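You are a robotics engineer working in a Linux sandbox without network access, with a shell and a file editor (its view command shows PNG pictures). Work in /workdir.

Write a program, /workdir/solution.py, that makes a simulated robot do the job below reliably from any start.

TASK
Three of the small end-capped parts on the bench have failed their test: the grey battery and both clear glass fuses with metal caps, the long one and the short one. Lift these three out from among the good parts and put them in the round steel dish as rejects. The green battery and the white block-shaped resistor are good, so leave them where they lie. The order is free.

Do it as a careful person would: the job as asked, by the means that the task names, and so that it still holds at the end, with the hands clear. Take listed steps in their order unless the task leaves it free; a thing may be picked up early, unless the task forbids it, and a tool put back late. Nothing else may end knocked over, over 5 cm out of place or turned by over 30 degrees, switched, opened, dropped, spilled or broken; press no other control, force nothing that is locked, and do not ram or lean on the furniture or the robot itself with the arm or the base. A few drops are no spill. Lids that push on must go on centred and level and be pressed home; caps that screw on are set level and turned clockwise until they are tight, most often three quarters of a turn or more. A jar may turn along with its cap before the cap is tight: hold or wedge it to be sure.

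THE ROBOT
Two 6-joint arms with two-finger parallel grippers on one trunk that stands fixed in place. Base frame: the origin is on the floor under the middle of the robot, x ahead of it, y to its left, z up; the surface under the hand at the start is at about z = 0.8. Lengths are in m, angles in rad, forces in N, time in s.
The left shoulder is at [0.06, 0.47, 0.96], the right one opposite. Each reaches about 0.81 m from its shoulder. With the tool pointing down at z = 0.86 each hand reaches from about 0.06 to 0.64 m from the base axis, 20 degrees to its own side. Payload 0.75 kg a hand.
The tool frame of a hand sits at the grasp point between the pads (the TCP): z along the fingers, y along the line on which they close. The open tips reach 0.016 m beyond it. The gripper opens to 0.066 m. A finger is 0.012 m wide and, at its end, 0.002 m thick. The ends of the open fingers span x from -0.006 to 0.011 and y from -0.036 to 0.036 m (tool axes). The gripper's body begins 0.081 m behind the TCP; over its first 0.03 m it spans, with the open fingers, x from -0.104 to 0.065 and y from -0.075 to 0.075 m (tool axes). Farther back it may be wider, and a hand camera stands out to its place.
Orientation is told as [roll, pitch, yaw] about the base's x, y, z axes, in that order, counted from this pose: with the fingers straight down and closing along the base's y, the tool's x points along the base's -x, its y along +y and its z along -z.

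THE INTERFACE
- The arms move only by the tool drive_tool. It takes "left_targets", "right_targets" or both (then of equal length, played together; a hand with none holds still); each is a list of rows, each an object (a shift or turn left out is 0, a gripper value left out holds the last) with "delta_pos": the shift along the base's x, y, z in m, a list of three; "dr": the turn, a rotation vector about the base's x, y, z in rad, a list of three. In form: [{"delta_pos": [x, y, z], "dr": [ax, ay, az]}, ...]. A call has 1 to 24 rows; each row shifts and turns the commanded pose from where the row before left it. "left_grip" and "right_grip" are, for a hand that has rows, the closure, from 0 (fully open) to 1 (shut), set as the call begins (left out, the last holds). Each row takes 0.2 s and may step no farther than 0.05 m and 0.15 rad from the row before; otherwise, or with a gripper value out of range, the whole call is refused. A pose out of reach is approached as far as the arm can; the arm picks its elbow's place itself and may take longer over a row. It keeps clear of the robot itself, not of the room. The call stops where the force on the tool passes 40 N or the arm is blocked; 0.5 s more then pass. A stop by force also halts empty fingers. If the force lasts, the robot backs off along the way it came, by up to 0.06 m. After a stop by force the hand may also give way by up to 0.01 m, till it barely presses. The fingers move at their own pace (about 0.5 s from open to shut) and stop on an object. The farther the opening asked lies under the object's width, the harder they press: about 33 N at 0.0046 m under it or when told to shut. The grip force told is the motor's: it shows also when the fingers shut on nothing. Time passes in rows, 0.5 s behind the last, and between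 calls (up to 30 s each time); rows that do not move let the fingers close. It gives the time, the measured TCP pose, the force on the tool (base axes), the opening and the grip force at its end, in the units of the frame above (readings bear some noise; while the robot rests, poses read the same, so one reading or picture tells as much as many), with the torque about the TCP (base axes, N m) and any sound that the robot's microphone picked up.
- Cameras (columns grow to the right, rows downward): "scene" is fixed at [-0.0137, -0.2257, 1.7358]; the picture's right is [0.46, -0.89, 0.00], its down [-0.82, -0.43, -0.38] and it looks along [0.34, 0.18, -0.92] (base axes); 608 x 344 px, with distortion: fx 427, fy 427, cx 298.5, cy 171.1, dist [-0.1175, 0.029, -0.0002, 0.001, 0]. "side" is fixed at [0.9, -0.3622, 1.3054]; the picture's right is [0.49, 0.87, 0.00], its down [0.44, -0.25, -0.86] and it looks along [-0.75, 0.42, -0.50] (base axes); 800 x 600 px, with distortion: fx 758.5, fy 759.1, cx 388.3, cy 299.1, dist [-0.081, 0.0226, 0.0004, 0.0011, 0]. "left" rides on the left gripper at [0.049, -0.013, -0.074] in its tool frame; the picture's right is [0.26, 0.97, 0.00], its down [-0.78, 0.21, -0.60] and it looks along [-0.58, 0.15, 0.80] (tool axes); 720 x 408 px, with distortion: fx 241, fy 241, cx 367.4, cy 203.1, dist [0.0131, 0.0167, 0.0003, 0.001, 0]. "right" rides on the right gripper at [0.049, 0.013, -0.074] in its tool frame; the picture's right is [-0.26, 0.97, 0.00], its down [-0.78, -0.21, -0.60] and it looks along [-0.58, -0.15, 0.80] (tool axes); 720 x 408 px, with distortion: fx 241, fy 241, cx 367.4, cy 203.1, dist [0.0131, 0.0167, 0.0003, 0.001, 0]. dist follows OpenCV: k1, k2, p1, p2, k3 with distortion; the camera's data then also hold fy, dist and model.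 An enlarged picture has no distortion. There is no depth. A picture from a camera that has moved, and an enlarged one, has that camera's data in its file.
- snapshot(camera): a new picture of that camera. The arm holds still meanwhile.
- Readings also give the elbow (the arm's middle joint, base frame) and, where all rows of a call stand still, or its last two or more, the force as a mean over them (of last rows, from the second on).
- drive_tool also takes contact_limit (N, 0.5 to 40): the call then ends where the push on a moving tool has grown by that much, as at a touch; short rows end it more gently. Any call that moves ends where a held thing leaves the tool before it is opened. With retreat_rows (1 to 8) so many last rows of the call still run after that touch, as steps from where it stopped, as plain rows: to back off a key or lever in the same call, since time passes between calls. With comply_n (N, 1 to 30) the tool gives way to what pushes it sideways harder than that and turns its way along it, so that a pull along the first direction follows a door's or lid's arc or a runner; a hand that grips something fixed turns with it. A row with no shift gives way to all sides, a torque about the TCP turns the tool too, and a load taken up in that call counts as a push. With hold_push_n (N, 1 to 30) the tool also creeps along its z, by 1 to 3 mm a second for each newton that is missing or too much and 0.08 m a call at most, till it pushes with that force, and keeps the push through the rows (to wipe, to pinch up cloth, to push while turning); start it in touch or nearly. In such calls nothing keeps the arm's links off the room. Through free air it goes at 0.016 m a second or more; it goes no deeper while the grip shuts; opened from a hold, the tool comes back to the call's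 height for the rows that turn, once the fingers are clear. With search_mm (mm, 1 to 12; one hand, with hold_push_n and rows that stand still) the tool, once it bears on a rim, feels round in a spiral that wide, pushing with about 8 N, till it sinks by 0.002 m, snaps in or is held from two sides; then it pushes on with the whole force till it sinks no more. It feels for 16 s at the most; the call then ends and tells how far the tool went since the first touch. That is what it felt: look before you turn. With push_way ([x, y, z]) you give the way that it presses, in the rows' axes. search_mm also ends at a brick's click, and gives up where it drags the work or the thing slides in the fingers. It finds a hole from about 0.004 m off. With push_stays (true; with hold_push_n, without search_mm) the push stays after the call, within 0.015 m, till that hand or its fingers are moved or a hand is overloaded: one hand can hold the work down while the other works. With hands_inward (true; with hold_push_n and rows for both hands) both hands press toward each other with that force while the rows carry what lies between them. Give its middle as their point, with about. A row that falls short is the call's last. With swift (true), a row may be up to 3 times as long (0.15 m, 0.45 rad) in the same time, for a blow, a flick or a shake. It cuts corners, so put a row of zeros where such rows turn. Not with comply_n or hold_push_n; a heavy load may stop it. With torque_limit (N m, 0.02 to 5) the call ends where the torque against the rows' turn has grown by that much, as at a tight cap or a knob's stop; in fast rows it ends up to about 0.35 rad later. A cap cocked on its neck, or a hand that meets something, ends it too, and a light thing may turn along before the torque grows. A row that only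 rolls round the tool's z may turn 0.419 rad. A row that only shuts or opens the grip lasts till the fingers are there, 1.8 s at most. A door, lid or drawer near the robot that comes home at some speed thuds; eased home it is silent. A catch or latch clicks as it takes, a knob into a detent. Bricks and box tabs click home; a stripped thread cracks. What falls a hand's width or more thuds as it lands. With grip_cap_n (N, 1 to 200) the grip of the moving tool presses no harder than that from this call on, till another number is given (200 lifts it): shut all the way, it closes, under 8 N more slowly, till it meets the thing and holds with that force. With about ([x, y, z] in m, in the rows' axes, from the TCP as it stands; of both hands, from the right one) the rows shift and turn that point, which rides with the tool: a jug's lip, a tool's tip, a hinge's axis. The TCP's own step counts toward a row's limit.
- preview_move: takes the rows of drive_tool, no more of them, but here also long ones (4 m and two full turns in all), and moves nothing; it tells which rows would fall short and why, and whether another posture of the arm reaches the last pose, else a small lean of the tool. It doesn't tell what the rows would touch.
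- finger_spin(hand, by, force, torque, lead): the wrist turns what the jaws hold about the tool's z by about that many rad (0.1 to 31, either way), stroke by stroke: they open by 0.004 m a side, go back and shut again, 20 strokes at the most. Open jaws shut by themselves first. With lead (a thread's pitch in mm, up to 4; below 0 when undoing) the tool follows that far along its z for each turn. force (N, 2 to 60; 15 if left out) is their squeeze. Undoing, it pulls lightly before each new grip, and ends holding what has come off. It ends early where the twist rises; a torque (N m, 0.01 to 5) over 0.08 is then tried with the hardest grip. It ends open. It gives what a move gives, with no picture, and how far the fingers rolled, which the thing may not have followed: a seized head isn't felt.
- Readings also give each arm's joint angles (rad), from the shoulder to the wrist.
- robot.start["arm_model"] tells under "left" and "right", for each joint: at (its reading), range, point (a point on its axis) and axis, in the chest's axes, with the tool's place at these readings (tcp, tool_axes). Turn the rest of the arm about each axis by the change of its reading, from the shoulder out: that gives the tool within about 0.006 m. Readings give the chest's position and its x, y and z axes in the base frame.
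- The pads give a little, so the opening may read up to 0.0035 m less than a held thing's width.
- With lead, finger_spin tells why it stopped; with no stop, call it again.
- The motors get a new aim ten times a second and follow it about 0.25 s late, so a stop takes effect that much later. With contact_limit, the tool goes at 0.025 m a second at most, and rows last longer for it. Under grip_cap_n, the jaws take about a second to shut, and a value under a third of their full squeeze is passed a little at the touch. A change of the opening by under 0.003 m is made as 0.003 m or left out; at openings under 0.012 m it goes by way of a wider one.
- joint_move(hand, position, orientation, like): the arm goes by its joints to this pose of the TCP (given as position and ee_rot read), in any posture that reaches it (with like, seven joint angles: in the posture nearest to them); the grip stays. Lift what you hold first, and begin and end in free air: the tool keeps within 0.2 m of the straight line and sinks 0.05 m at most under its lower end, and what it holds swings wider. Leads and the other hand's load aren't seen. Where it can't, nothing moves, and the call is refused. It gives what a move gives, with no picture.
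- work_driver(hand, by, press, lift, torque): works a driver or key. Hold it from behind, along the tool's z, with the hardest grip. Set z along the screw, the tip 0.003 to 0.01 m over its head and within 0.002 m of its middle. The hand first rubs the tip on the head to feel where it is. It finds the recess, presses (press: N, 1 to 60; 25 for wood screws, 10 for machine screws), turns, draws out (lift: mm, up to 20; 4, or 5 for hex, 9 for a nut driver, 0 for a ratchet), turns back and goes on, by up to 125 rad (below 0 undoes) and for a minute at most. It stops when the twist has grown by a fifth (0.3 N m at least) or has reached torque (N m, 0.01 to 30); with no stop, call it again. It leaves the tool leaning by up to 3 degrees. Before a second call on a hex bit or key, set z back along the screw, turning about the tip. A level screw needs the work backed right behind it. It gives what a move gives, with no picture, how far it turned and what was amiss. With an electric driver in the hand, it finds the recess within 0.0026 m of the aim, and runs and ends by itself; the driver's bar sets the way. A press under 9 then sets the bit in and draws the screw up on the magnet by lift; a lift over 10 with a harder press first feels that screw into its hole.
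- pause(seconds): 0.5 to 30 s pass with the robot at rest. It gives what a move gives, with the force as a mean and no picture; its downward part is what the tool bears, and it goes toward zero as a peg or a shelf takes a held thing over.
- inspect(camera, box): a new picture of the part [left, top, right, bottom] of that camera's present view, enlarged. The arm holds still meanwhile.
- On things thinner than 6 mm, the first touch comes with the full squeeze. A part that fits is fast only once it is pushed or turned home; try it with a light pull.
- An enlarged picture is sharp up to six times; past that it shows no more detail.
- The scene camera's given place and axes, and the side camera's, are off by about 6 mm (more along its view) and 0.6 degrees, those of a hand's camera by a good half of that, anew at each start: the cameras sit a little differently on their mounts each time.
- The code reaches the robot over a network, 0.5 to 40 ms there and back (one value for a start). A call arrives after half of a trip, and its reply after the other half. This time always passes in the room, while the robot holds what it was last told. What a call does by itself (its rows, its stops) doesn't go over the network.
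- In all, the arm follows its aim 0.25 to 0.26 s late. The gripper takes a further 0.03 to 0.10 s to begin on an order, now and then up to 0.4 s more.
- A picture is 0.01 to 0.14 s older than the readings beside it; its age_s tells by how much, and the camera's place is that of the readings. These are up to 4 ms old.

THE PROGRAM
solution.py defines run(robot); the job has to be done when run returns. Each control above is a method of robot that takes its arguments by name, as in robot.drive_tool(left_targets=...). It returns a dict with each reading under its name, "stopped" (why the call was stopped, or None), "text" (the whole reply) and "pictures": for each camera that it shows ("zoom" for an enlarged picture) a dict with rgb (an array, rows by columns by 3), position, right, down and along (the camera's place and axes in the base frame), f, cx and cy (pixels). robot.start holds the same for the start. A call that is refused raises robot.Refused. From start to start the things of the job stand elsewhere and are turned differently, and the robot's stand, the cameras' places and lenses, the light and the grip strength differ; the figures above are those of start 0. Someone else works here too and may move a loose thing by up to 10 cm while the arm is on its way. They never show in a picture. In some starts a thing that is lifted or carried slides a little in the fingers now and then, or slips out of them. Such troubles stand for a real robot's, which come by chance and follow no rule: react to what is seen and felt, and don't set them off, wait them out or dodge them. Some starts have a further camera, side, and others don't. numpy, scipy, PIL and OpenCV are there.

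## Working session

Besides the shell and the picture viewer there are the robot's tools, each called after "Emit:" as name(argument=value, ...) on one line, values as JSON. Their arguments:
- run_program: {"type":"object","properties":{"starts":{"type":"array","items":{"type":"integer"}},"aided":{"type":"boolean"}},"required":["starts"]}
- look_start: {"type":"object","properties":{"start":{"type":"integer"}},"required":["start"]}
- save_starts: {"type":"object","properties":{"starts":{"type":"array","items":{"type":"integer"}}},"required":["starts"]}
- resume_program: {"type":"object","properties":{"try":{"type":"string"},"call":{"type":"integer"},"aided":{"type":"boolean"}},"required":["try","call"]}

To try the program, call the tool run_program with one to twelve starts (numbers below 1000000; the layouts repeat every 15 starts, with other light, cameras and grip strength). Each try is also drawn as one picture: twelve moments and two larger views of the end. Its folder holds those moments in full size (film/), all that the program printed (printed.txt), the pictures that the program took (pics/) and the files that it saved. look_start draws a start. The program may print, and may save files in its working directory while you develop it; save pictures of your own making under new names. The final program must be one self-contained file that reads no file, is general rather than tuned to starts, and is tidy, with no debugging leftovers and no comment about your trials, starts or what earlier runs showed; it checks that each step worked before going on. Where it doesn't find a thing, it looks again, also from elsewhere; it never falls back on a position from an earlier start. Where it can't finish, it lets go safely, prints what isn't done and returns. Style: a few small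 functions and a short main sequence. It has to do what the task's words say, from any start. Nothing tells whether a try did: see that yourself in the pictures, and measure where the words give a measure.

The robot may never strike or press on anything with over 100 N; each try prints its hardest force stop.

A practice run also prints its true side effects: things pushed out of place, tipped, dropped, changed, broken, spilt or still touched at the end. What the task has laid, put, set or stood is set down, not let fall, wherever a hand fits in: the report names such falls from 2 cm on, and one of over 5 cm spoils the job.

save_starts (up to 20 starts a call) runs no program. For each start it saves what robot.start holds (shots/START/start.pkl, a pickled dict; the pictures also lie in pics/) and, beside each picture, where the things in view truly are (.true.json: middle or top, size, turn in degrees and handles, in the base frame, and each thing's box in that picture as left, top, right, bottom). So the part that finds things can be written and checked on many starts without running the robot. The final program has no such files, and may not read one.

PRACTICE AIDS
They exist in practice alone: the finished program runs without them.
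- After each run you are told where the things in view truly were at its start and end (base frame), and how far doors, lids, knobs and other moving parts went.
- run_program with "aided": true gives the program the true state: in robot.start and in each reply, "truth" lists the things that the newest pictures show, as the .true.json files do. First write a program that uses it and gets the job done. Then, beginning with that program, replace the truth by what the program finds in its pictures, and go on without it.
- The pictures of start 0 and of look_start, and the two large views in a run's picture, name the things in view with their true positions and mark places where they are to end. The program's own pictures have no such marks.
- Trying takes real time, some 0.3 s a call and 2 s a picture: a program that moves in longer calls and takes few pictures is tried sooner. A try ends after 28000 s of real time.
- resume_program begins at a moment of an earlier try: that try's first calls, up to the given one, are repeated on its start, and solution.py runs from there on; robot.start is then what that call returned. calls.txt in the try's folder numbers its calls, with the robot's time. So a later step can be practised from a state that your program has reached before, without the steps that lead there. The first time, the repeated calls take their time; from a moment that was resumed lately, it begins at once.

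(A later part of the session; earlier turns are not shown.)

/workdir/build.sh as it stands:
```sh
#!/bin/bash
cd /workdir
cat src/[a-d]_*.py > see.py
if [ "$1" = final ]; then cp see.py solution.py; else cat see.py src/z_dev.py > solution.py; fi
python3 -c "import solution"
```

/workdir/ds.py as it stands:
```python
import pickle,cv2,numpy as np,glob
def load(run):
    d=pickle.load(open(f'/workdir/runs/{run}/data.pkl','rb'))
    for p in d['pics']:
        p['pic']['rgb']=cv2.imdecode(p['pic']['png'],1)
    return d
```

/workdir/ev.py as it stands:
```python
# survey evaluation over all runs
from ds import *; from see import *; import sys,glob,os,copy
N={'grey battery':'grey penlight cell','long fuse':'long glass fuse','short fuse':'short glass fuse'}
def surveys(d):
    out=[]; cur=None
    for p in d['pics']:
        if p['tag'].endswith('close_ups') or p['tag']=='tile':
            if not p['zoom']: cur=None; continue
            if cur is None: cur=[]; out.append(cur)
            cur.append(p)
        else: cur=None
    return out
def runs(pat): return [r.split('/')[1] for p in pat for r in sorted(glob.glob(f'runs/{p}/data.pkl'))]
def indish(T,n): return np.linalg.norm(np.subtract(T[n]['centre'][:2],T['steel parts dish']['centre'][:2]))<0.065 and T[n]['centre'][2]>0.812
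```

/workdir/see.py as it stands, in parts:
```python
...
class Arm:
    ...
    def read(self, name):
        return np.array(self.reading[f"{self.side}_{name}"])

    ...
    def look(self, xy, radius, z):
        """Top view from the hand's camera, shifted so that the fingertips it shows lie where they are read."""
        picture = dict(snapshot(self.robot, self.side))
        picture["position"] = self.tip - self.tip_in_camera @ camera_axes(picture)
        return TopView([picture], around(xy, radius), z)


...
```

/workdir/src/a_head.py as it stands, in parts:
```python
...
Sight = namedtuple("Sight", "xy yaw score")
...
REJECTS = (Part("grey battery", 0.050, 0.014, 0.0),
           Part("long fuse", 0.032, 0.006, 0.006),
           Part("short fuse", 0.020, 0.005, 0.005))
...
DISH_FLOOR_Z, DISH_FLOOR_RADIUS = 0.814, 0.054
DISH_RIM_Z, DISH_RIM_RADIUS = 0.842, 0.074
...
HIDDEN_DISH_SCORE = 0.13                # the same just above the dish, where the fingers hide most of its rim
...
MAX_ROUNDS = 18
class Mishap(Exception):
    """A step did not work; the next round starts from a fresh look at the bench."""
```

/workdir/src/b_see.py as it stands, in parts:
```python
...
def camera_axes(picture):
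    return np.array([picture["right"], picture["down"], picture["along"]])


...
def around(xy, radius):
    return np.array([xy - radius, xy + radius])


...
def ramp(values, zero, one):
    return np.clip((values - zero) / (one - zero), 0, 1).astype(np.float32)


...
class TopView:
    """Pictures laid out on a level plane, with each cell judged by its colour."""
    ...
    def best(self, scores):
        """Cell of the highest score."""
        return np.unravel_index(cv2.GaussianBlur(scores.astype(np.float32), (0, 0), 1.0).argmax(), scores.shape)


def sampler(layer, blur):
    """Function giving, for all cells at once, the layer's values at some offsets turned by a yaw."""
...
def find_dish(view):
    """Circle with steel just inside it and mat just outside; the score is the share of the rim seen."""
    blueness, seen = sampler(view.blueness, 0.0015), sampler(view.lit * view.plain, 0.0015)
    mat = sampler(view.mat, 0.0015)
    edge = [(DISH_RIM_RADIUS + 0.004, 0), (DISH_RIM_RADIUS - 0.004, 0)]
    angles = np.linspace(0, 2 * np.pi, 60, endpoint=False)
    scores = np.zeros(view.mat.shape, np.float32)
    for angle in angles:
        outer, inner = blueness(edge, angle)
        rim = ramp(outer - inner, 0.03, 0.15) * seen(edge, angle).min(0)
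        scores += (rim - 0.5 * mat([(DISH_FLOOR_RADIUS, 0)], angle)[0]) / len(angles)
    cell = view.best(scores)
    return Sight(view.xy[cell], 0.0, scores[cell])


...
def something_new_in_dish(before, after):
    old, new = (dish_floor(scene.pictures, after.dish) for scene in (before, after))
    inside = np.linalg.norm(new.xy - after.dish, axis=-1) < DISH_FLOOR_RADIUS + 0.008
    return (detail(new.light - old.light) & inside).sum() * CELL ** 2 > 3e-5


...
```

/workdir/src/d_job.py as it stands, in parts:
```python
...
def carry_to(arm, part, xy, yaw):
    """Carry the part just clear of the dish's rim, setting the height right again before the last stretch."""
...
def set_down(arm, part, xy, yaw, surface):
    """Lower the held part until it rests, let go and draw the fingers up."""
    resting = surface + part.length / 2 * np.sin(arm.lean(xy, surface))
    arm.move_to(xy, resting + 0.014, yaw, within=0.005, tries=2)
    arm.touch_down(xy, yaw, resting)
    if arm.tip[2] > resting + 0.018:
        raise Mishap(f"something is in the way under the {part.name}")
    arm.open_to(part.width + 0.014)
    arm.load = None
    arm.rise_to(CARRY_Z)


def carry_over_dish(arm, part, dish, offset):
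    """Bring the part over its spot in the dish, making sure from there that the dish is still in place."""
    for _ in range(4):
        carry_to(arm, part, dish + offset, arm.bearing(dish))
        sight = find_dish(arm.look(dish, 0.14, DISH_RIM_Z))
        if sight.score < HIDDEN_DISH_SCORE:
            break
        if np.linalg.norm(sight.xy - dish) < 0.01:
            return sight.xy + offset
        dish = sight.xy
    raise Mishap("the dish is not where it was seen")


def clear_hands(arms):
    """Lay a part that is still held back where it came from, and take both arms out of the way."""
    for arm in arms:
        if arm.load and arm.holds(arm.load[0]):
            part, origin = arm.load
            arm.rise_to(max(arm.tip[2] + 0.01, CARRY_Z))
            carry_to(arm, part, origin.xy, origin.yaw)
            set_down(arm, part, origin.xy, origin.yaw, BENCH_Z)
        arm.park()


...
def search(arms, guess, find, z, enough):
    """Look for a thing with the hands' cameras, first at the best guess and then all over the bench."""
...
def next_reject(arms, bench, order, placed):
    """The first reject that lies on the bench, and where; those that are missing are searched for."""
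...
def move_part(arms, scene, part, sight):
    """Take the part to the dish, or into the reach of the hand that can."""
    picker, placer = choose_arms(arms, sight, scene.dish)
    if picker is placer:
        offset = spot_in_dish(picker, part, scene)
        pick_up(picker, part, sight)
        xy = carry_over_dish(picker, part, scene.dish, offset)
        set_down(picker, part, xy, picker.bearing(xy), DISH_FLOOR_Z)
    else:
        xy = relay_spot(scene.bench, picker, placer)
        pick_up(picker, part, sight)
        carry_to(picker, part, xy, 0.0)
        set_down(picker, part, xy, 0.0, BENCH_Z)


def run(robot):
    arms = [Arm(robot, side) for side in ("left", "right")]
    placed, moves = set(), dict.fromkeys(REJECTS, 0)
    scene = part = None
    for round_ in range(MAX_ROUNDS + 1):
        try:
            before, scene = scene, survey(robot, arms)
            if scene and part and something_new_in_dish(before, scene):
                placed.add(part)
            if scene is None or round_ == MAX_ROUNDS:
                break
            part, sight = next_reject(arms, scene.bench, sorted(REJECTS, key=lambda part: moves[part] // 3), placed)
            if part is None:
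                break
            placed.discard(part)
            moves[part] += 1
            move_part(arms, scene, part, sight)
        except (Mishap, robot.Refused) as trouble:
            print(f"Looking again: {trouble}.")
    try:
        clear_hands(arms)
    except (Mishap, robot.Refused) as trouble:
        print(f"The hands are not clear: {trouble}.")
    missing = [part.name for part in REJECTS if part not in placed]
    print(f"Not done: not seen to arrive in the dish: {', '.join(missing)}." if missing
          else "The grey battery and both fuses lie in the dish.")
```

```bash
cd /workdir && cat > t18.py <<'E'
# dish fit with tilt search
from ev import *; import time
def anchors(d):
    o={}
    for e in d['ev']:
        if e['f']=='find_fingertips':
            p=d['pics'][e['npic']-1]; o[p['cam']]=camera_axes(p['pic'])@(np.array(e['res'])-p['pic']['position'])
    return o
def tilted(pic,tic,tilt):
    A=camera_axes(pic); tip=pic['position']+tic@A; A=Rotation.from_rotvec(np.radians([*tilt,0])).apply(A)
    return dict(pic,right=A[0],down=A[1],along=A[2],position=tip-tic@A),tip
def job(run):
    d=load(run); an=anchors(d); o=[]
    for p in [p for p in d['pics'] if 'carry_over_dish' in p['tag'] and p['cam']!='scene'][:6]:
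        T=p['truth']; c=np.array(T['steel parts dish']['centre'][:2]); held=max(N.values(),key=lambda n:T[n]['centre'][2]); h=np.array(T[held]['centre'][:2])
        R=[]
        for a in (-6,-3,0,3,6):
            for b in (-6,-3,0,3,6):
                q,tip=tilted(p['pic'],an[p['cam']],(a,b)); v=TopView([q],around(c,0.13),DISH_RIM_Z)
                got={}; orig=v.best; v.best=lambda s:(got.setdefault('s',s),orig(s))[1]; s=find_dish(v)
                far=np.linalg.norm(v.xy-tip[:2]-(c-h),axis=-1)>0.035
                R.append((s.score,a,b,1e3*np.linalg.norm(s.xy-tip[:2]-(c-h)),got['s'][far].max()))
        R=np.array(R); b=R[R[:,0].argmax()]; z=R[12]; k=np.isin(R[:,1],(-3,0,3))&np.isin(R[:,2],(-3,0,3)); m=R[k][R[k][:,0].argmax()]
        o.append('   %-5s none %.2f d%2.0f | 3x3 %.2f d%2.0f f%.2f | 5x5 %.2f (%d,%d) d%2.0f false %.2f'%(held[:5],z[0],z[3],m[0],m[3],R[k][:,4].max(),b[0],b[1],b[2],b[3],R[:,4].max()))
    return run+'\n'+'\n'.join(o)
if __name__=='__main__':
    from multiprocessing import Pool
    cv2.setNumThreads(1); print('\n'.join(Pool(2).map(job,runs(sys.argv[1:]))))
E
time python3 t18.py '004_start[56]' '005*'
```

```text
004_start5
   long  none 0.33 d 3 | 3x3 0.33 d 5 f0.12 | 5x5 0.33 (0,-6) d11 false 0.15
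   short none 0.41 d 5 | 3x3 0.43 d 1 f0.14 | 5x5 0.44 (6,0) d 4 false 0.33
   grey  none 0.38 d 5 | 3x3 0.39 d 8 f0.13 | 5x5 0.39 (-3,-3) d 8 false 0.17
004_start6
   short none 0.46 d 3 | 3x3 0.48 d 7 f0.11 | 5x5 0.48 (0,-6) d10 false 0.21
   short none 0.41 d 6 | 3x3 0.42 d10 f0.11 | 5x5 0.42 (3,-6) d13 false 0.18
   grey  none 0.63 d 1 | 3x3 0.63 d 1 f0.10 | 5x5 0.63 (0,0) d 1 false 0.20
   grey  none 0.47 d 4 | 3x3 0.50 d 4 f0.13 | 5x5 0.52 (3,-6) d10 false 0.18
   long  none 0.53 d 3 | 3x3 0.57 d 3 f0.19 | 5x5 0.57 (-3,0) d 3 false 0.24
   long  none 0.58 d 5 | 3x3 0.59 d 7 f0.14 | 5x5 0.59 (-6,-6) d11 false 0.20
005_start1
   grey  none 0.38 d 5 | 3x3 0.38 d 8 f0.12 | 5x5 0.40 (0,-6) d12 false 0.17
   grey  none 0.39 d 3 | 3x3 0.40 d 5 f0.12 | 5x5 0.41 (0,-6) d11 false 0.14
   long  none 0.42 d 2 | 3x3 0.43 d 7 f0.12 | 5x5 0.44 (-6,-3) d11 false 0.14
   long  none 0.44 d 1 | 3x3 0.44 d 5 f0.14 | 5x5 0.45 (-6,-3) d 9 false 0.21
   short none 0.49 d 4 | 3x3 0.50 d 6 f0.09 | 5x5 0.50 (-3,0) d 6 false 0.14
005_start2
   grey  none 0.26 d18 | 3x3 0.29 d19 f0.14 | 5x5 0.34 (6,6) d18 false 0.16
   grey  none 0.21 d 9 | 3x3 0.27 d 8 f0.16 | 5x5 0.38 (-6,6) d 2 false 0.17
   grey  none 0.23 d 3 | 3x3 0.24 d 5 f0.14 | 5x5 0.38 (-6,6) d 3 false 0.18
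   long  none 0.42 d 4 | 3x3 0.44 d11 f0.12 | 5x5 0.44 (0,-3) d11 false 0.32
   long  none 0.41 d 5 | 3x3 0.46 d11 f0.10 | 5x5 0.51 (-6,-6) d11 false 0.16
   short none 0.43 d10 | 3x3 0.49 d12 f0.11 | 5x5 0.57 (-6,-6) d13 false 0.12
005_start4
   grey  none 0.40 d 5 | 3x3 0.47 d 4 f0.26 | 5x5 0.50 (6,0) d 2 false 0.34
   grey  none 0.41 d 7 | 3x3 0.41 d 7 f0.24 | 5x5 0.41 (0,0) d 7 false 0.28
   long  none 0.20 d 9 | 3x3 0.21 d11 f0.18 | 5x5 0.29 (6,-6) d14 false 0.18
   long  none 0.18 d13 | 3x3 0.20 d15 f0.18 | 5x5 0.28 (6,-6) d13 false 0.18
   long  none 0.19 d 8 | 3x3 0.21 d13 f0.18 | 5x5 0.28 (6,-6) d13 false 0.18
   long  none 0.18 d 7 | 3x3 0.21 d16 f0.18 | 5x5 0.28 (6,-6) d14 false 0.18
005_start7
   grey  none 0.38 d 6 | 3x3 0.39 d 5 f0.13 | 5x5 0.40 (6,-6) d 9 false 0.16
   long  none 0.45 d 7 | 3x3 0.49 d11 f0.12 | 5x5 0.49 (0,-3) d11 false 0.27
   short none 0.37 d 6 | 3x3 0.38 d10 f0.12 | 5x5 0.39 (-6,-6) d19 false 0.14
005_start8
   grey  none 0.30 d 5 | 3x3 0.36 d 3 f0.12 | 5x5 0.38 (-6,-3) d 7 false 0.20
   grey  none 0.27 d 4 | 3x3 0.37 d 1 f0.17 | 5x5 0.39 (-6,0) d 6 false 0.25
   long  none 0.44 d 1 | 3x3 0.47 d 6 f0.17 | 5x5 0.47 (3,0) d 6 false 0.36
   short none 0.38 d 5 | 3x3 0.42 d 9 f0.13 | 5x5 0.43 (6,-6) d12 false 0.16
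005_start9
   grey  none 0.46 d 4 | 3x3 0.48 d 6 f0.16 | 5x5 0.49 (6,-3) d 7 false 0.34
   long  none 0.46 d 6 | 3x3 0.47 d 8 f0.13 | 5x5 0.47 (0,-3) d 8 false 0.19
   short none 0.37 d 3 | 3x3 0.40 d10 f0.11 | 5x5 0.40 (3,-3) d10 false 0.14
real	0m29.038s
user	0m44.304s
sys	0m1.736s
```

```bash
cd /workdir && cat > t19.py <<'E'
# dish fit with tolerant edge
from t18 import *
def fd(view,widths):
    blueness, seen = sampler(view.blueness, 0.0015), sampler(view.lit * view.plain, 0.0015)
    mat = sampler(view.mat, 0.0015)
    angles = np.linspace(0, 2 * np.pi, 60, endpoint=False)
    scores = np.zeros(view.mat.shape, np.float32)
    for w in widths:
      edge = [(DISH_RIM_RADIUS + w, 0), (DISH_RIM_RADIUS - w, 0)]
      for angle in angles:
        outer, inner = blueness(edge, angle)
        rim = ramp(outer - inner, 0.03, 0.15) * seen(edge, angle).min(0)
        scores += (rim - 0.5 * mat([(DISH_FLOOR_RADIUS, 0)], angle)[0]) / len(angles)/len(widths)
    cell = view.best(scores)
    return Sight(view.xy[cell], 0.0, scores[cell]),scores
def job(run):
    d=load(run); an=anchors(d); o=[]
    for p in [p for p in d['pics'] if 'carry_over_dish' in p['tag'] and p['cam']!='scene'][:6]:
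        T=p['truth']; c=np.array(T['steel parts dish']['centre'][:2]); held=max(N.values(),key=lambda n:T[n]['centre'][2]); h=np.array(T[held]['centre'][:2])
        q,tip=tilted(p['pic'],an[p['cam']],(0,0)); v=TopView([q],around(c,0.19),DISH_RIM_Z); l='   %-5s off %3.0f'%(held[:5],1e3*np.dot(h-c,(c-[0.06,0.47 if p['cam']=='left' else -0.47])/np.linalg.norm(c-[0.06,0.47 if p['cam']=='left' else -0.47])))
        for w in [(0.004,),(0.008,),(0.012,),(0.004,0.012)]:
            s,M=fd(v,w); far=np.linalg.norm(v.xy-tip[:2]-(c-h),axis=-1)>0.04
            l+=' | %.2f d%2.0f f%.2f'%(s.score,1e3*np.linalg.norm(s.xy-tip[:2]-(c-h)),M[far].max())
        o.append(l)
    return run+'\n'+'\n'.join(o)
if __name__=='__main__':
    from multiprocessing import Pool
    cv2.setNumThreads(1); print('\n'.join(Pool(2).map(job,runs(sys.argv[1:]))))
E
time python3 t19.py '004_start[56]' '005*'; grep -n "dish" runs/005_start4/log.txt | grep TRUTH
```

```text
004_start5
   long  off  -2 | 0.33 d 3 f0.12 | 0.31 d 8 f0.15 | 0.30 d11 f0.18 | 0.30 d 2 f0.13
   short off  -6 | 0.41 d 5 f0.14 | 0.42 d 5 f0.17 | 0.40 d 9 f0.23 | 0.39 d 5 f0.15
   grey  off -11 | 0.38 d 5 f0.10 | 0.39 d 7 f0.17 | 0.37 d12 f0.22 | 0.36 d 5 f0.16
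004_start6
   short off -15 | 0.46 d 3 f0.07 | 0.45 d 9 f0.14 | 0.41 d12 f0.18 | 0.43 d 5 f0.12
   short off   7 | 0.41 d 6 f0.09 | 0.39 d 7 f0.17 | 0.37 d 7 f0.21 | 0.39 d 6 f0.13
   grey  off -16 | 0.63 d 1 f0.11 | 0.60 d 6 f0.15 | 0.56 d11 f0.17 | 0.57 d 2 f0.12
   grey  off   3 | 0.47 d 4 f0.08 | 0.44 d 8 f0.15 | 0.43 d13 f0.21 | 0.43 d 4 f0.14
   long  off -43 | 0.53 d 3 f0.09 | 0.55 d 2 f0.17 | 0.55 d 4 f0.21 | 0.53 d 1 f0.15
   long  off -23 | 0.58 d 5 f0.07 | 0.55 d 9 f0.12 | 0.49 d12 f0.17 | 0.51 d 6 f0.11
005_start1
   grey  off   4 | 0.38 d 5 f0.09 | 0.37 d 7 f0.14 | 0.36 d10 f0.16 | 0.36 d 6 f0.12
   grey  off   5 | 0.39 d 3 f0.10 | 0.39 d 6 f0.16 | 0.38 d 8 f0.20 | 0.38 d 3 f0.14
   long  off   9 | 0.43 d 2 f0.09 | 0.41 d 7 f0.16 | 0.41 d11 f0.21 | 0.41 d 2 f0.15
   long  off   5 | 0.44 d 1 f0.14 | 0.42 d 7 f0.17 | 0.40 d 8 f0.21 | 0.40 d 1 f0.15
   short off -18 | 0.50 d 4 f0.13 | 0.46 d 5 f0.14 | 0.43 d10 f0.15 | 0.46 d 4 f0.12
005_start2
   grey  off  16 | 0.26 d18 f0.10 | 0.38 d 9 f0.16 | 0.39 d12 f0.23 | 0.30 d19 f0.15
   grey  off -17 | 0.21 d 9 f0.17 | 0.29 d 9 f0.22 | 0.34 d11 f0.24 | 0.24 d10 f0.19
   grey  off   5 | 0.23 d 3 f0.14 | 0.37 d12 f0.18 | 0.37 d13 f0.24 | 0.27 d 7 f0.16
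   long  off  17 | 0.42 d 4 f0.12 | 0.40 d 4 f0.13 | 0.36 d14 f0.17 | 0.39 d 4 f0.12
   long  off   0 | 0.41 d 5 f0.11 | 0.43 d10 f0.14 | 0.40 d 7 f0.17 | 0.41 d 5 f0.11
   short off -12 | 0.43 d10 f0.11 | 0.45 d12 f0.17 | 0.44 d16 f0.19 | 0.41 d 9 f0.14
005_start4
   grey  off -19 | 0.40 d 5 f0.16 | 0.50 d 9 f0.17 | 0.47 d12 f0.17 | 0.42 d 5 f0.14
   grey  off   2 | 0.41 d 7 f0.18 | 0.43 d12 f0.20 | 0.45 d15 f0.23 | 0.41 d11 f0.19
   long  off -13 | 0.20 d 9 f0.16 | 0.20 d 7 f0.19 | 0.19 d182 f0.19 | 0.18 d 8 f0.17
   long  off  -8 | 0.18 d13 f0.15 | 0.19 d 7 f0.19 | 0.19 d192 f0.20 | 0.17 d14 f0.15
   long  off -14 | 0.19 d 8 f0.16 | 0.21 d 6 f0.18 | 0.19 d41 f0.19 | 0.18 d 6 f0.15
   long  off  -7 | 0.18 d 7 f0.15 | 0.19 d 8 f0.19 | 0.19 d62 f0.19 | 0.18 d12 f0.14
005_start7
   grey  off  -2 | 0.38 d 6 f0.10 | 0.37 d 8 f0.17 | 0.37 d13 f0.22 | 0.37 d 6 f0.16
   long  off  -1 | 0.45 d 7 f0.16 | 0.42 d10 f0.19 | 0.40 d14 f0.21 | 0.42 d 7 f0.16
   short off  28 | 0.37 d 6 f0.10 | 0.37 d 9 f0.15 | 0.35 d11 f0.20 | 0.36 d 8 f0.14
005_start8
   grey  off   2 | 0.30 d 5 f0.10 | 0.45 d 1 f0.17 | 0.43 d 8 f0.19 | 0.35 d 4 f0.15
   grey  off  -1 | 0.27 d 4 f0.13 | 0.39 d 3 f0.20 | 0.39 d 8 f0.23 | 0.32 d 3 f0.17
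   long  off   3 | 0.44 d 1 f0.14 | 0.44 d 5 f0.17 | 0.42 d 9 f0.18 | 0.42 d 1 f0.16
   short off  31 | 0.38 d 5 f0.15 | 0.40 d 8 f0.17 | 0.39 d11 f0.20 | 0.37 d 4 f0.15
005_start9
   grey  off  -2 | 0.46 d 4 f0.09 | 0.44 d 4 f0.15 | 0.45 d10 f0.21 | 0.44 d 4 f0.15
   long  off -16 | 0.46 d 6 f0.20 | 0.44 d10 f0.29 | 0.43 d13 f0.32 | 0.42 d 6 f0.26
   short off  24 | 0.37 d 3 f0.16 | 0.37 d 8 f0.19 | 0.35 d13 f0.21 | 0.35 d 5 f0.18
2:   0.0       TRUTH steel parts dish [0.342, -0.093, 0.821] -66.0 0
535: 344.6       TRUTH steel parts dish [0.357, -0.045, 0.821] -49.0 0
real	0m8.458s
user	0m14.279s
sys	0m0.388s
```

```bash
cd /workdir && sed -n 515,548p runs/005_start4/log.txt | cut -c1-220
```

```text
 335.7       TRUTH long glass fuse [0.362, 0.215, 0.861] -84.0 130
 336.6  #426 pick_up/rise_to l d [3.4, -3.7, 12.7] [0.3565, 0.2045, 0.8755] [-0.009, 0.017, -1.353] F [-0.8, 0.9, -10.0] op 0.0046 21.1  
 336.6       TRUTH long glass fuse [0.382, -0.079, 0.876] -70.0 136
 340.1  #427 carry_over_dish/carry_to l d [12.8, -287.3, 7.1] [0.3743, -0.0847, 0.894] [0.047, -0.34, -1.105] F [-15.0, 28.1, -3.0] op 0.0048 21.3  
 340.1       TRUTH long glass fuse [0.38, -0.081, 0.863] -69.0 135
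 340.9  #428 carry_over_dish/carry_to l d [-1.0, -1.1, -12.6] [0.3723, -0.0872, 0.8815] [0.012, -0.32, -1.093] F [-17.1, 28.8, -2.5] op 0.0048 20.5  
 340.9 * carry_over_dish/find_dish xy [0.3412, -0.1076] yaw 0 score 0.19
 340.9 * carry_over_dish/find_dish xy [0.34, -0.0816] yaw 0 score 0.37
 340.9       TRUTH long glass fuse [0.377, -0.08, 0.862] -69.0 135
 342.1  #431 carry_over_dish/carry_to l d [-5.3, 1.1, -0.3] [0.3702, -0.0862, 0.8811] [0.009, -0.306, -1.094] F [-4.3, 8.5, 1.3] op 0.0048 20.8  
 342.1 * carry_over_dish/find_dish xy [0.3412, -0.1036] yaw 0 score 0.19
 342.1 * carry_over_dish/find_dish xy [0.34, -0.0824] yaw 0 score 0.38
 342.1       TRUTH long glass fuse [0.374, -0.08, 0.862] -69.0 135
 343.4  #434 carry_over_dish/carry_to l d [-3.2, -0.6, 0.2] [0.367, -0.0867, 0.8806] [0.007, -0.3, -1.098] F [-10.0, 17.4, -0.7] op 0.0048 20.9  
 343.4 * carry_over_dish/find_dish xy [0.342, -0.1068] yaw 0 score 0.20
 343.4 * carry_over_dish/find_dish xy [0.34, -0.0816] yaw 0 score 0.36
 344.6  #437 carry_over_dish/carry_to l d [0.0, 0.6, 0.6] [0.3663, -0.0864, 0.8798] [0.009, -0.297, -1.103] F [6.4, -11.8, 4.0] op 0.0048 20.7  
 344.6 * carry_over_dish/find_dish xy [0.3452, -0.11] yaw 0 score 0.20
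 344.6 ! MISHAP the dish is not where it was seen
 344.6       TRUTH grey penlight cell [0.333, -0.07, 0.821] 124.0 9
 344.6       TRUTH steel parts dish [0.357, -0.045, 0.821] -49.0 0
 344.6       TRUTH long glass fuse [0.363, 0.209, 0.867] -85.0 132
 344.6       TRUTH short glass fuse [0.357, -0.016, 0.817] -53.0 70
 348.3  #439 clear_hands/carry_to l d [-6.0, 288.5, 6.6] [0.3582, 0.1985, 0.8814] [-0.023, 0.003, -1.366] F [13.5, -11.4, -4.1] op 0.0048 20.9  
 348.3       TRUTH long glass fuse [0.363, 0.216, 0.862] -85.0 133
 349.1  #440 clear_hands/carry_to l d [-0.4, 4.2, -5.4] [0.3572, 0.2049, 0.876] [-0.006, 0.007, -1.365] F [13.6, -12.6, -3.5] op 0.0048 21.2  
 349.1       TRUTH long glass fuse [0.365, 0.212, 0.838] -85.0 135
 350.6  #441 clear_hands/set_down l d [0.6, -2.2, -40.0] [0.36, 0.2026, 0.8523] [0.028, -0.03, -1.358] F [2.7, -2.0, 7.1] op 0.0048 21.3  
 350.6       TRUTH long glass fuse [0.36, 0.216, 0.818] -85.0 133
 351.5  #442 clear_hands/set_down l d [-2.2, 0.1, -16.3] [0.3553, 0.2055, 0.8323] [-0.004, 0.007, -1.361] F [-10.5, 10.2, 3.0] op 0.0048 21.2  
 351.5       TRUTH long glass fuse [0.361, 0.214, 0.813] -85.0 132
 352.5  #443 set_down/touch_down l d [1.2, -1.4, -5.0] [0.356, 0.2041, 0.8271] [-0.006, 0.009, -1.363] F [-8.8, 8.6, 4.1] op 0.0048 21.1  
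 352.5       TRUTH long glass fuse [0.363, 0.211, 0.81] -85.0 133
 353.4  #444 set_down/touch_down l d [0.9, -0.6, -5.0] [0.3587, 0.2012, 0.8243] [0.003, -0.007, -1.362] F [-3.5, 2.8, 4.7] op 0.0048 20.5  
```

```bash
cd /workdir && python3 - <<'E'
import re
p='src/b_see.py'; s=open(p).read()
s=s.replace("edge = [(DISH_RIM_RADIUS + 0.004, 0), (DISH_RIM_RADIUS - 0.004, 0)]","edge = [(DISH_RIM_RADIUS + 0.005, 0), (DISH_RIM_RADIUS - 0.005, 0)]")
open(p,'w').write(s)
p='src/d_job.py'; s=open(p).read()
s=s.replace('''    """Lower the held part until it rests, let go and draw the fingers up."""
''','''    """Bring the held part over its place, lower it until it rests, let go and draw the fingers up."""
    carry_to(arm, part, xy, yaw)
''')
a=s.index('def carry_over_dish'); b=s.index('def clear_hands')
s=s[:a]+'''def carry_over_dish(arm, part, dish):
    """Bring the part over the dish's near half; gives the dish's centre as the hand's camera shows it from there."""
    for _ in range(4):
        bearing = arm.bearing(dish)
        carry_to(arm, part, dish - 0.025 * np.array([np.cos(bearing), np.sin(bearing)]), bearing)
        sight = find_dish(arm.look(dish, 0.15, DISH_RIM_Z))
        if sight.score < HIDDEN_DISH_SCORE:
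            break
        if np.linalg.norm(sight.xy - dish) < 0.02:
            return sight.xy
        dish = sight.xy
    raise Mishap("the dish is not where it was seen")


'''+s[b:]
s=s.replace('''            carry_to(arm, part, origin.xy, origin.yaw)
''','')
s=s.replace('''        xy = carry_over_dish(picker, part, scene.dish, offset)
''','''        xy = carry_over_dish(picker, part, scene.dish) + offset
''')
s=s.replace('''        carry_to(picker, part, xy, 0.0)
''','')
s=s.replace('''            if scene and part and something_new_in_dish(before, scene):
                placed.add(part)
            if scene is None or round_ == MAX_ROUNDS:
                break
            part, sight = next_reject(arms, scene.bench, sorted(REJECTS, key=lambda part: moves[part] // 3), placed)
            if part is None:
                break
            placed.discard(part)
''','''            if scene is None:
                break
            if part and something_new_in_dish(before, scene):
                placed.add(part)
            part, sight = next_reject(arms, scene.bench, sorted(REJECTS, key=lambda part: moves[part] // 3), placed)
            placed.discard(part)
            if part is None or round_ == MAX_ROUNDS:
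                break
''')
open(p,'w').write(s)
E
./build.sh && echo ok
cat > rep.py <<'E'
# short report of runs from their logs
import sys,glob,re,numpy as np
for pat in sys.argv[1:]:
  for f in sorted(glob.glob(f'runs/{pat}/log.txt')):
    L=open(f).read().split('\n'); print('==',f.split('/')[1],'t',L[-2][:6])
    F=[]; 
    for l in L:
        m=re.search(r"F \[(.*?)\]",l)
        if m: F.append((np.linalg.norm(eval(m.group(1))),l.split()[1],l.split()[2]))
    print('   maxF',['%.0f %s %s'%x for x in sorted(F)[-2:]])
    print('   dish',' '.join(re.search(r'score (\S+)',l).group(1)+('h' if 'carry_over' in l else '') for l in L if 'find_dish' in l and '*' in l))
    for l in L:
        if 'MISHAP' in l or ('TRUTH' in l and not l.startswith('   0.0') and any(w in l for w in('dish','green','cement'))) or 'sound' in l or 'search' in l and '*' in l or 'touch_down False' in l: print('  ',re.sub(' +',' ',l)[:150])
E
python3 rep.py '005_start[27]'
```

```text
ok
== 005_start2 t  201.3
   maxF ['29 #209 carry_over_dish/carry_to', '29 #53 carry_over_dish/carry_to']
   dish 0.91 0.26h 0.21h 0.23h 0.91 0.42h 0.41h 0.91 0.90 0.43h 0.45h 0.91
    137.9 ! MISHAP the short fuse is not where it was seen
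== 005_start7 t  179.8
   maxF ['33 #56 pick_up/line_up', '35 #67 pick_up/touch_down']
   dish 0.81 0.81 0.38h 0.81 0.46h 0.81 0.37h 0.81
    27.4 ! MISHAP the grey battery is not where it was seen
    125.8 TRUTH steel parts dish [0.325, -0.302, 0.821] 149.0 0
```

Emit:
run_program(starts=[10,11,12,13,14,19], aided=true)

```text
start 10: the program ran to its end; ended at 260 s after 277 calls; force stops 0; side effects: none; picture: runs/006_start10/film.png
truly, at the start (base frame, m): grey penlight cell middle [0.325, -0.013, 0.807], turned 22.0 degrees; steel parts dish middle [0.275, -0.255, 0.821], turned 86.0 degrees; long glass fuse middle [0.238, -0.008, 0.803], turned 156.0 degrees; short glass fuse middle [0.422, -0.099, 0.803], turned 33.0 degrees; green penlight cell middle [0.448, 0.034, 0.807], turned 3.0 degrees; cement power resistor middle [0.398, 0.176, 0.804], turned 95.0 degrees; red meter lead plug middle [0.556, -0.313, 0.84], turned -90.0 degrees; black meter lead plug middle [0.556, -0.287, 0.84], turned -90.0 degrees; calculator clear key middle [0.491, -0.041, 0.816], slid to -0.0 (shut 0.0, open 0.002); multimeter selector middle [0.61, -0.3, 0.838], turned to 0.0 degrees (shut 0.0, open 120.0); calculator zero key middle [0.491, -0.064, 0.816], slid to -0.0 (shut 0.0, open 0.002); calculator equals key middle [0.491, -0.087, 0.816], slid to -0.0 (shut 0.0, open 0.002); red meter lead middle [0.57, -0.492, 0.806]; calculator one key middle [0.514, -0.041, 0.816], slid to -0.0 (shut 0.0, open 0.002); black meter lead middle [0.576, -0.494, 0.806]; calculator plus key middle [0.491, -0.11, 0.816], slid to -0.0 (shut 0.0, open 0.002)
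truly, at the end (base frame, m): grey penlight cell middle [0.269, -0.248, 0.821], turned 44.0 degrees; steel parts dish middle [0.279, -0.259, 0.821], turned 86.0 degrees; long glass fuse middle [0.3, -0.286, 0.817], turned -146.0 degrees; short glass fuse middle [0.305, -0.251, 0.817], turned 37.0 degrees; green penlight cell middle [0.448, 0.034, 0.807], turned 3.0 degrees; cement power resistor middle [0.398, 0.176, 0.804], turned 95.0 degrees; red meter lead middle [0.57, -0.492, 0.806]; black meter lead middle [0.576, -0.494, 0.806]; red supply lead middle [0.561, 0.438, 0.814]; pliers middle [0.58, 0.812, 0.808], turned -10.0 degrees; black supply lead middle [0.595, 0.404, 0.815]; red meter lead plug middle [0.556, -0.313, 0.84], turned -90.0 degrees
truly, parts that move: calculator clear key slides from 0 (shut) to 2 (open) mm: -0 at the start, -0 to -0 on the way, -0 at the end; multimeter selector turns from 0 (shut) to 120 (open) degrees: 0 at the start, 0 to 0 on the way, 0 at the end; calculator zero key slides from 0 (shut) to 2 (open) mm: -0 at the start, -0 to -0 on the way, -0 at the end; calculator equals key slides from 0 (shut) to 2 (open) mm: -0 at the start, -0 to -0 on the way, -0 at the end; calculator one key slides from 0 (shut) to 2 (open) mm: -0 at the start, -0 to -0 on the way, -0 at the end; calculator plus key slides from 0 (shut) to 2 (open) mm: -0 at the start, -0 to -0 on the way, -0 at the end; calculator minus key slides from 0 (shut) to 2 (open) mm: -0 at the start, -0 to -0 on the way, -0 at the end; calculator two key slides from 0 (shut) to 2 (open) mm: -0 at the start, -0 to -0 on the way, -0 at the end
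Looking again: the grey battery is not where it was seen.
Looking again: the fingers missed the long fuse.
The grey battery and both fuses lie in the dish.

start 11: the program ran to its end; ended at 164 s after 190 calls; force stops 0; side effects: none; picture: runs/006_start11/film.png
truly, at the start (base frame, m): grey penlight cell middle [0.46, 0.181, 0.807], turned 109.0 degrees; steel parts dish middle [0.395, -0.077, 0.821], turned 174.0 degrees; long glass fuse middle [0.286, 0.159, 0.803], turned 157.0 degrees; short glass fuse middle [0.298, 0.075, 0.803], turned 166.0 degrees; green penlight cell middle [0.484, 0.053, 0.807], turned -178.0 degrees; cement power resistor middle [0.292, 0.29, 0.804], turned 6.0 degrees; calculator clear key middle [0.541, -0.09, 0.816], slid to -0.0 (shut 0.0, open 0.002); calculator zero key middle [0.541, -0.113, 0.816], slid to -0.0 (shut 0.0, open 0.002); calculator equals key middle [0.541, -0.136, 0.816], slid to -0.0 (shut 0.0, open 0.002); calculator one key middle [0.564, -0.09, 0.816], slid to -0.0 (shut 0.0, open 0.002); calculator plus key middle [0.541, -0.159, 0.816], slid to -0.0 (shut 0.0, open 0.002); calculator two key middle [0.564, -0.113, 0.816], slid to -0.0 (shut 0.0, open 0.002); pen click button middle [0.541, 0.101, 0.804], slid to -0.0 (shut 0.0, open 0.006); calculator three key middle [0.564, -0.136, 0.816], slid to -0.0 (shut 0.0, open 0.002); calculator four key middle [0.586, -0.09, 0.816], slid to -0.0 (shut 0.0, open 0.002); calculator minus key middle [0.564, -0.159, 0.816], slid to -0.0 (shut 0.0, open 0.002)
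truly, at the end (base frame, m): grey penlight cell middle [0.411, -0.071, 0.821], turned 123.0 degrees; steel parts dish middle [0.395, -0.077, 0.821], turned 174.0 degrees; long glass fuse middle [0.369, -0.092, 0.817], turned 120.0 degrees; short glass fuse middle [0.374, -0.059, 0.817], turned 122.0 degrees; green penlight cell middle [0.484, 0.053, 0.807], turned -178.0 degrees; cement power resistor middle [0.292, 0.29, 0.804], turned 6.0 degrees; red meter lead middle [0.62, -0.542, 0.806]; black meter lead middle [0.626, -0.544, 0.806]; red meter probe middle [0.646, -0.54, 0.806], turned -90.0 degrees; red meter lead plug middle [0.606, -0.363, 0.84], turned -90.0 degrees
truly, parts that move: calculator clear key slides from 0 (shut) to 2 (open) mm: -0 at the start, -0 to -0 on the way, -0 at the end; calculator zero key slides from 0 (shut) to 2 (open) mm: -0 at the start, -0 to -0 on the way, -0 at the end; calculator equals key slides from 0 (shut) to 2 (open) mm: -0 at the start, -0 to -0 on the way, -0 at the end; calculator one key slides from 0 (shut) to 2 (open) mm: -0 at the start, -0 to -0 on the way, -0 at the end; calculator plus key slides from 0 (shut) to 2 (open) mm: -0 at the start, -0 to -0 on the way, -0 at the end; calculator two key slides from 0 (shut) to 2 (open) mm: -0 at the start, -0 to -0 on the way, -0 at the end; pen click button slides from 0 (shut) to 6 (open) mm: -0 at the start, -0 to -0 on the way, -0 at the end; calculator three key slides from 0 (shut) to 2 (open) mm: -0 at the start, -0 to -0 on the way, -0 at the end
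The grey battery and both fuses lie in the dish.

start 12: the program ran to its end; ended at 229 s after 261 calls; force stops 0; side effects: none; picture: runs/006_start12/film.png
truly, at the start (base frame, m): grey penlight cell middle [0.329, 0.196, 0.807], turned -150.0 degrees; steel parts dish middle [0.333, -0.088, 0.821], turned -62.0 degrees; long glass fuse middle [0.421, 0.115, 0.803], turned -168.0 degrees; short glass fuse middle [0.344, 0.079, 0.803], turned -143.0 degrees; green penlight cell middle [0.361, 0.138, 0.807], turned -152.0 degrees; cement power resistor middle [0.413, 0.458, 0.804], turned -165.0 degrees; calculator clear key middle [0.541, -0.091, 0.816], slid to -0.0 (shut 0.0, open 0.002); calculator zero key middle [0.541, -0.114, 0.816], slid to -0.0 (shut 0.0, open 0.002); calculator equals key middle [0.541, -0.137, 0.816], slid to -0.0 (shut 0.0, open 0.002); calculator plus key middle [0.541, -0.16, 0.816], slid to -0.0 (shut 0.0, open 0.002); calculator one key middle [0.564, -0.091, 0.816], slid to -0.0 (shut 0.0, open 0.002); calculator two key middle [0.564, -0.114, 0.816], slid to -0.0 (shut 0.0, open 0.002); calculator three key middle [0.564, -0.137, 0.816], slid to -0.0 (shut 0.0, open 0.002); calculator minus key middle [0.564, -0.16, 0.816], slid to -0.0 (shut 0.0, open 0.002); calculator four key middle [0.586, -0.091, 0.816], slid to -0.0 (shut 0.0, open 0.002); calculator five key middle [0.586, -0.114, 0.816], slid to -0.0 (shut 0.0, open 0.002)
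truly, at the end (base frame, m): grey penlight cell middle [0.371, -0.069, 0.821], turned 90.0 degrees; steel parts dish middle [0.333, -0.088, 0.821], turned -62.0 degrees; long glass fuse middle [0.336, -0.057, 0.817], turned 119.0 degrees; short glass fuse middle [0.344, 0.079, 0.803], turned -143.0 degrees; green penlight cell middle [0.361, 0.138, 0.807], turned -152.0 degrees; cement power resistor middle [0.413, 0.458, 0.804], turned -165.0 degrees; pen click button middle [0.541, 0.101, 0.804], slid to -0.0 (shut 0.0, open 0.006); red lead alligator clip middle [0.588, 0.173, 0.803], turned -104.0 degrees; ballpoint pen middle [0.608, 0.116, 0.811], turned -167.0 degrees; black lead alligator clip middle [0.65, 0.176, 0.803], turned -98.0 degrees; calculator clear key middle [0.541, -0.091, 0.816], slid to -0.0 (shut 0.0, open 0.002); red meter lead middle [0.62, -0.542, 0.806]; black meter lead middle [0.626, -0.544, 0.806]; red supply lead middle [0.611, 0.388, 0.814]; calculator one key middle [0.564, -0.091, 0.816], slid to -0.0 (shut 0.0, open 0.002); calculator zero key middle [0.541, -0.114, 0.816], slid to -0.0 (shut 0.0, open 0.002)
truly, parts that move: calculator clear key slides from 0 (shut) to 2 (open) mm: -0 at the start, -0 to -0 on the way, -0 at the end; calculator zero key slides from 0 (shut) to 2 (open) mm: -0 at the start, -0 to -0 on the way, -0 at the end; calculator equals key slides from 0 (shut) to 2 (open) mm: -0 at the start, -0 to -0 on the way, -0 at the end; calculator plus key slides from 0 (shut) to 2 (open) mm: -0 at the start, -0 to -0 on the way, -0 at the end; calculator one key slides from 0 (shut) to 2 (open) mm: -0 at the start, -0 to -0 on the way, -0 at the end; calculator two key slides from 0 (shut) to 2 (open) mm: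 -0 at the start, -0 to -0 on the way, -0 at the end; calculator three key slides from 0 (shut) to 2 (open) mm: -0 at the start, -0 to -0 on the way, -0 at the end; calculator minus key slides from 0 (shut) to 2 (open) mm: -0 at the start, -0 to -0 on the way, -0 at the end
Looking again: the grey battery is not where it was seen.
Looking again: the left arm does not get to its place.
Looking again: the left arm does not get to its place.
Looking again: the left arm does not get to its place.
Looking again: the left arm does not get to its place.
Looking again: the left arm does not get to its place.
Looking again: the left arm does not get to its place.
Looking again: the left arm does not get to its place.
Looking again: the left arm does not get to its place.
Looking again: the left arm does not get to its place.
Looking again: the left arm does not get to its place.
Looking again: the left arm does not get to its place.
Looking again: the left arm does not get to its place.
Looking again: the left arm does not get to its place.
Looking again: the left arm does not get to its place.
Looking again: the left arm does not get to its place.
Looking again: the left arm does not get to its place.
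The hands are not clear: the left arm does not get to its place.
Not done: not seen to arrive in the dish: short fuse.

start 13: the program ran to its end; ended at 173 s after 200 calls; force stops 0; side effects: none; picture: runs/006_start13/film.png
truly, at the start (base frame, m): grey penlight cell middle [0.368, 0.224, 0.807], turned 180.0 degrees; steel parts dish middle [0.399, -0.086, 0.821], turned 179.0 degrees; long glass fuse middle [0.386, 0.161, 0.803], turned 16.0 degrees; short glass fuse middle [0.491, 0.12, 0.803], turned 121.0 degrees; green penlight cell middle [0.474, 0.378, 0.807], turned 123.0 degrees; cement power resistor middle [0.294, 0.337, 0.804], turned -35.0 degrees; pen click button middle [0.541, 0.051, 0.804], slid to -0.0 (shut 0.0, open 0.006); calculator clear key middle [0.541, -0.14, 0.816], slid to -0.0 (shut 0.0, open 0.002); calculator zero key middle [0.541, -0.163, 0.816], slid to -0.0 (shut 0.0, open 0.002); calculator one key middle [0.564, -0.14, 0.816], slid to -0.0 (shut 0.0, open 0.002); calculator equals key middle [0.541, -0.186, 0.816], slid to -0.0 (shut 0.0, open 0.002); calculator two key middle [0.564, -0.163, 0.816], slid to -0.0 (shut 0.0, open 0.002); calculator four key middle [0.586, -0.14, 0.816], slid to -0.0 (shut 0.0, open 0.002); calculator plus key middle [0.541, -0.209, 0.816], slid to -0.0 (shut 0.0, open 0.002); calculator three key middle [0.564, -0.186, 0.816], slid to -0.0 (shut 0.0, open 0.002); ballpoint pen middle [0.608, 0.066, 0.811], turned -167.0 degrees
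truly, at the end (base frame, m): grey penlight cell middle [0.427, -0.067, 0.821], turned 126.0 degrees; steel parts dish middle [0.399, -0.086, 0.821], turned 179.0 degrees; long glass fuse middle [0.376, -0.099, 0.817], turned -59.0 degrees; short glass fuse middle [0.388, -0.055, 0.817], turned 121.0 degrees; green penlight cell middle [0.474, 0.378, 0.807], turned 123.0 degrees; cement power resistor middle [0.294, 0.337, 0.804], turned -35.0 degrees; red meter lead middle [0.62, -0.592, 0.806]; black meter lead middle [0.626, -0.594, 0.806]; pliers middle [0.63, 0.712, 0.808], turned -10.0 degrees
truly, parts that move: pen click button slides from 0 (shut) to 6 (open) mm: -0 at the start, -0 to -0 on the way, -0 at the end; calculator clear key slides from 0 (shut) to 2 (open) mm: -0 at the start, -0 to -0 on the way, -0 at the end; calculator zero key slides from 0 (shut) to 2 (open) mm: -0 at the start, -0 to -0 on the way, -0 at the end; calculator one key slides from 0 (shut) to 2 (open) mm: -0 at the start, -0 to -0 on the way, -0 at the end; calculator equals key slides from 0 (shut) to 2 (open) mm: -0 at the start, -0 to -0 on the way, -0 at the end; calculator two key slides from 0 (shut) to 2 (open) mm: -0 at the start, -0 to -0 on the way, -0 at the end; calculator four key slides from 0 (shut) to 2 (open) mm: -0 at the start, -0 to -0 on the way, -0 at the end; calculator plus key slides from 0 (shut) to 2 (open) mm: -0 at the start, -0 to -0 on the way, -0 at the end
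The grey battery and both fuses lie in the dish.

start 14: the program ran to its end; ended at 197 s after 243 calls; force stops 0; side effects: none; picture: runs/006_start14/film.png
truly, at the start (base frame, m): grey penlight cell middle [0.3, 0.398, 0.807], turned 27.0 degrees; steel parts dish middle [0.337, -0.053, 0.821], turned -170.0 degrees; long glass fuse middle [0.36, 0.168, 0.803], turned -16.0 degrees; short glass fuse middle [0.436, 0.18, 0.803], turned -86.0 degrees; green penlight cell middle [0.354, 0.25, 0.807], turned 167.0 degrees; cement power resistor middle [0.237, 0.311, 0.804], turned -78.0 degrees; calculator clear key middle [0.491, -0.091, 0.816], slid to -0.0 (shut 0.0, open 0.002); calculator zero key middle [0.491, -0.114, 0.816], slid to -0.0 (shut 0.0, open 0.002); calculator one key middle [0.514, -0.091, 0.816], slid to -0.0 (shut 0.0, open 0.002); calculator equals key middle [0.491, -0.137, 0.816], slid to -0.0 (shut 0.0, open 0.002); pen click button middle [0.491, 0.101, 0.804], slid to -0.0 (shut 0.0, open 0.006); calculator two key middle [0.514, -0.114, 0.816], slid to -0.0 (shut 0.0, open 0.002); calculator plus key middle [0.491, -0.16, 0.816], slid to -0.0 (shut 0.0, open 0.002); red supply lead middle [0.561, 0.388, 0.814]; calculator three key middle [0.514, -0.137, 0.816], slid to -0.0 (shut 0.0, open 0.002); calculator four key middle [0.536, -0.091, 0.816], slid to -0.0 (shut 0.0, open 0.002)
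truly, at the end (base frame, m): grey penlight cell middle [0.359, -0.039, 0.821], turned -56.0 degrees; steel parts dish middle [0.337, -0.053, 0.821], turned -170.0 degrees; long glass fuse middle [0.318, -0.066, 0.817], turned -61.0 degrees; short glass fuse middle [0.325, -0.028, 0.817], turned -58.0 degrees; green penlight cell middle [0.354, 0.25, 0.807], turned 167.0 degrees; cement power resistor middle [0.237, 0.311, 0.804], turned -78.0 degrees; red meter lead middle [0.57, -0.542, 0.806]; black meter lead middle [0.576, -0.544, 0.806]; red meter probe middle [0.596, -0.54, 0.806], turned -90.0 degrees; pliers middle [0.58, 0.762, 0.808], turned -10.0 degrees; black meter probe middle [0.596, -0.485, 0.806], turned -90.0 degrees; red meter lead plug middle [0.556, -0.363, 0.84], turned -90.0 degrees; red supply lead middle [0.561, 0.388, 0.814]; black meter lead plug middle [0.556, -0.337, 0.84], turned -90.0 degrees
truly, parts that move: calculator clear key slides from 0 (shut) to 2 (open) mm: -0 at the start, -0 to -0 on the way, -0 at the end; calculator zero key slides from 0 (shut) to 2 (open) mm: -0 at the start, -0 to -0 on the way, -0 at the end; calculator one key slides from 0 (shut) to 2 (open) mm: -0 at the start, -0 to -0 on the way, -0 at the end; calculator equals key slides from 0 (shut) to 2 (open) mm: -0 at the start, -0 to -0 on the way, -0 at the end; pen click button slides from 0 (shut) to 6 (open) mm: -0 at the start, -0 to -0 on the way, -0 at the end; calculator two key slides from 0 (shut) to 2 (open) mm: -0 at the start, -0 to -0 on the way, -0 at the end; calculator plus key slides from 0 (shut) to 2 (open) mm: -0 at the start, -0 to -0 on the way, -0 at the end; calculator three key slides from 0 (shut) to 2 (open) mm: -0 at the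 start, -0 to -0 on the way, -0 at the end
Looking again: the grey battery is not where it was seen.
The grey battery and both fuses lie in the dish.

start 19: the program ran to its end; ended at 199 s after 238 calls; force stops 0; side effects: none; picture: runs/006_start19/film.png
truly, at the start (base frame, m): grey penlight cell middle [0.447, 0.267, 0.807], turned 168.0 degrees; steel parts dish middle [0.342, -0.093, 0.821], turned -66.0 degrees; long glass fuse middle [0.37, 0.216, 0.803], turned -84.0 degrees; short glass fuse middle [0.379, 0.128, 0.803], turned -101.0 degrees; green penlight cell middle [0.29, 0.13, 0.807], turned 78.0 degrees; cement power resistor middle [0.393, 0.323, 0.804], turned -160.0 degrees; calculator clear key middle [0.541, -0.09, 0.816], slid to -0.0 (shut 0.0, open 0.002); calculator zero key middle [0.541, -0.113, 0.816], slid to -0.0 (shut 0.0, open 0.002); calculator equals key middle [0.541, -0.136, 0.816], slid to -0.0 (shut 0.0, open 0.002); calculator one key middle [0.564, -0.09, 0.816], slid to -0.0 (shut 0.0, open 0.002); calculator two key middle [0.564, -0.113, 0.816], slid to -0.0 (shut 0.0, open 0.002); calculator plus key middle [0.541, -0.159, 0.816], slid to -0.0 (shut 0.0, open 0.002); calculator three key middle [0.564, -0.136, 0.816], slid to -0.0 (shut 0.0, open 0.002); calculator four key middle [0.586, -0.09, 0.816], slid to -0.0 (shut 0.0, open 0.002); pen click button middle [0.541, 0.101, 0.804], slid to -0.0 (shut 0.0, open 0.006); calculator minus key middle [0.564, -0.159, 0.816], slid to -0.0 (shut 0.0, open 0.002)
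truly, at the end (base frame, m): grey penlight cell middle [0.37, -0.086, 0.821], turned 112.0 degrees; steel parts dish middle [0.342, -0.093, 0.821], turned -66.0 degrees; long glass fuse middle [0.315, -0.11, 0.817], turned -73.0 degrees; short glass fuse middle [0.335, -0.072, 0.817], turned -70.0 degrees; green penlight cell middle [0.29, 0.13, 0.807], turned 78.0 degrees; cement power resistor middle [0.393, 0.323, 0.804], turned -160.0 degrees; red meter lead middle [0.62, -0.542, 0.806]; black meter lead middle [0.626, -0.544, 0.806]; red meter probe middle [0.646, -0.54, 0.806], turned -90.0 degrees; red meter lead plug middle [0.606, -0.363, 0.84], turned -90.0 degrees; black meter probe middle [0.646, -0.485, 0.806], turned -90.0 degrees
truly, parts that move: calculator clear key slides from 0 (shut) to 2 (open) mm: -0 at the start, -0 to -0 on the way, -0 at the end; calculator zero key slides from 0 (shut) to 2 (open) mm: -0 at the start, -0 to -0 on the way, -0 at the end; calculator equals key slides from 0 (shut) to 2 (open) mm: -0 at the start, -0 to -0 on the way, -0 at the end; calculator one key slides from 0 (shut) to 2 (open) mm: -0 at the start, -0 to -0 on the way, -0 at the end; calculator two key slides from 0 (shut) to 2 (open) mm: -0 at the start, -0 to -0 on the way, -0 at the end; calculator plus key slides from 0 (shut) to 2 (open) mm: -0 at the start, -0 to -0 on the way, -0 at the end; calculator three key slides from 0 (shut) to 2 (open) mm: -0 at the start, -0 to -0 on the way, -0 at the end; calculator four key slides from 0 (shut) to 2 (open) mm: -0 at the start, -0 to -0 on the way, -0 at the end
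Looking again: the grey battery is not where it was seen.
The grey battery and both fuses lie in the dish.
```

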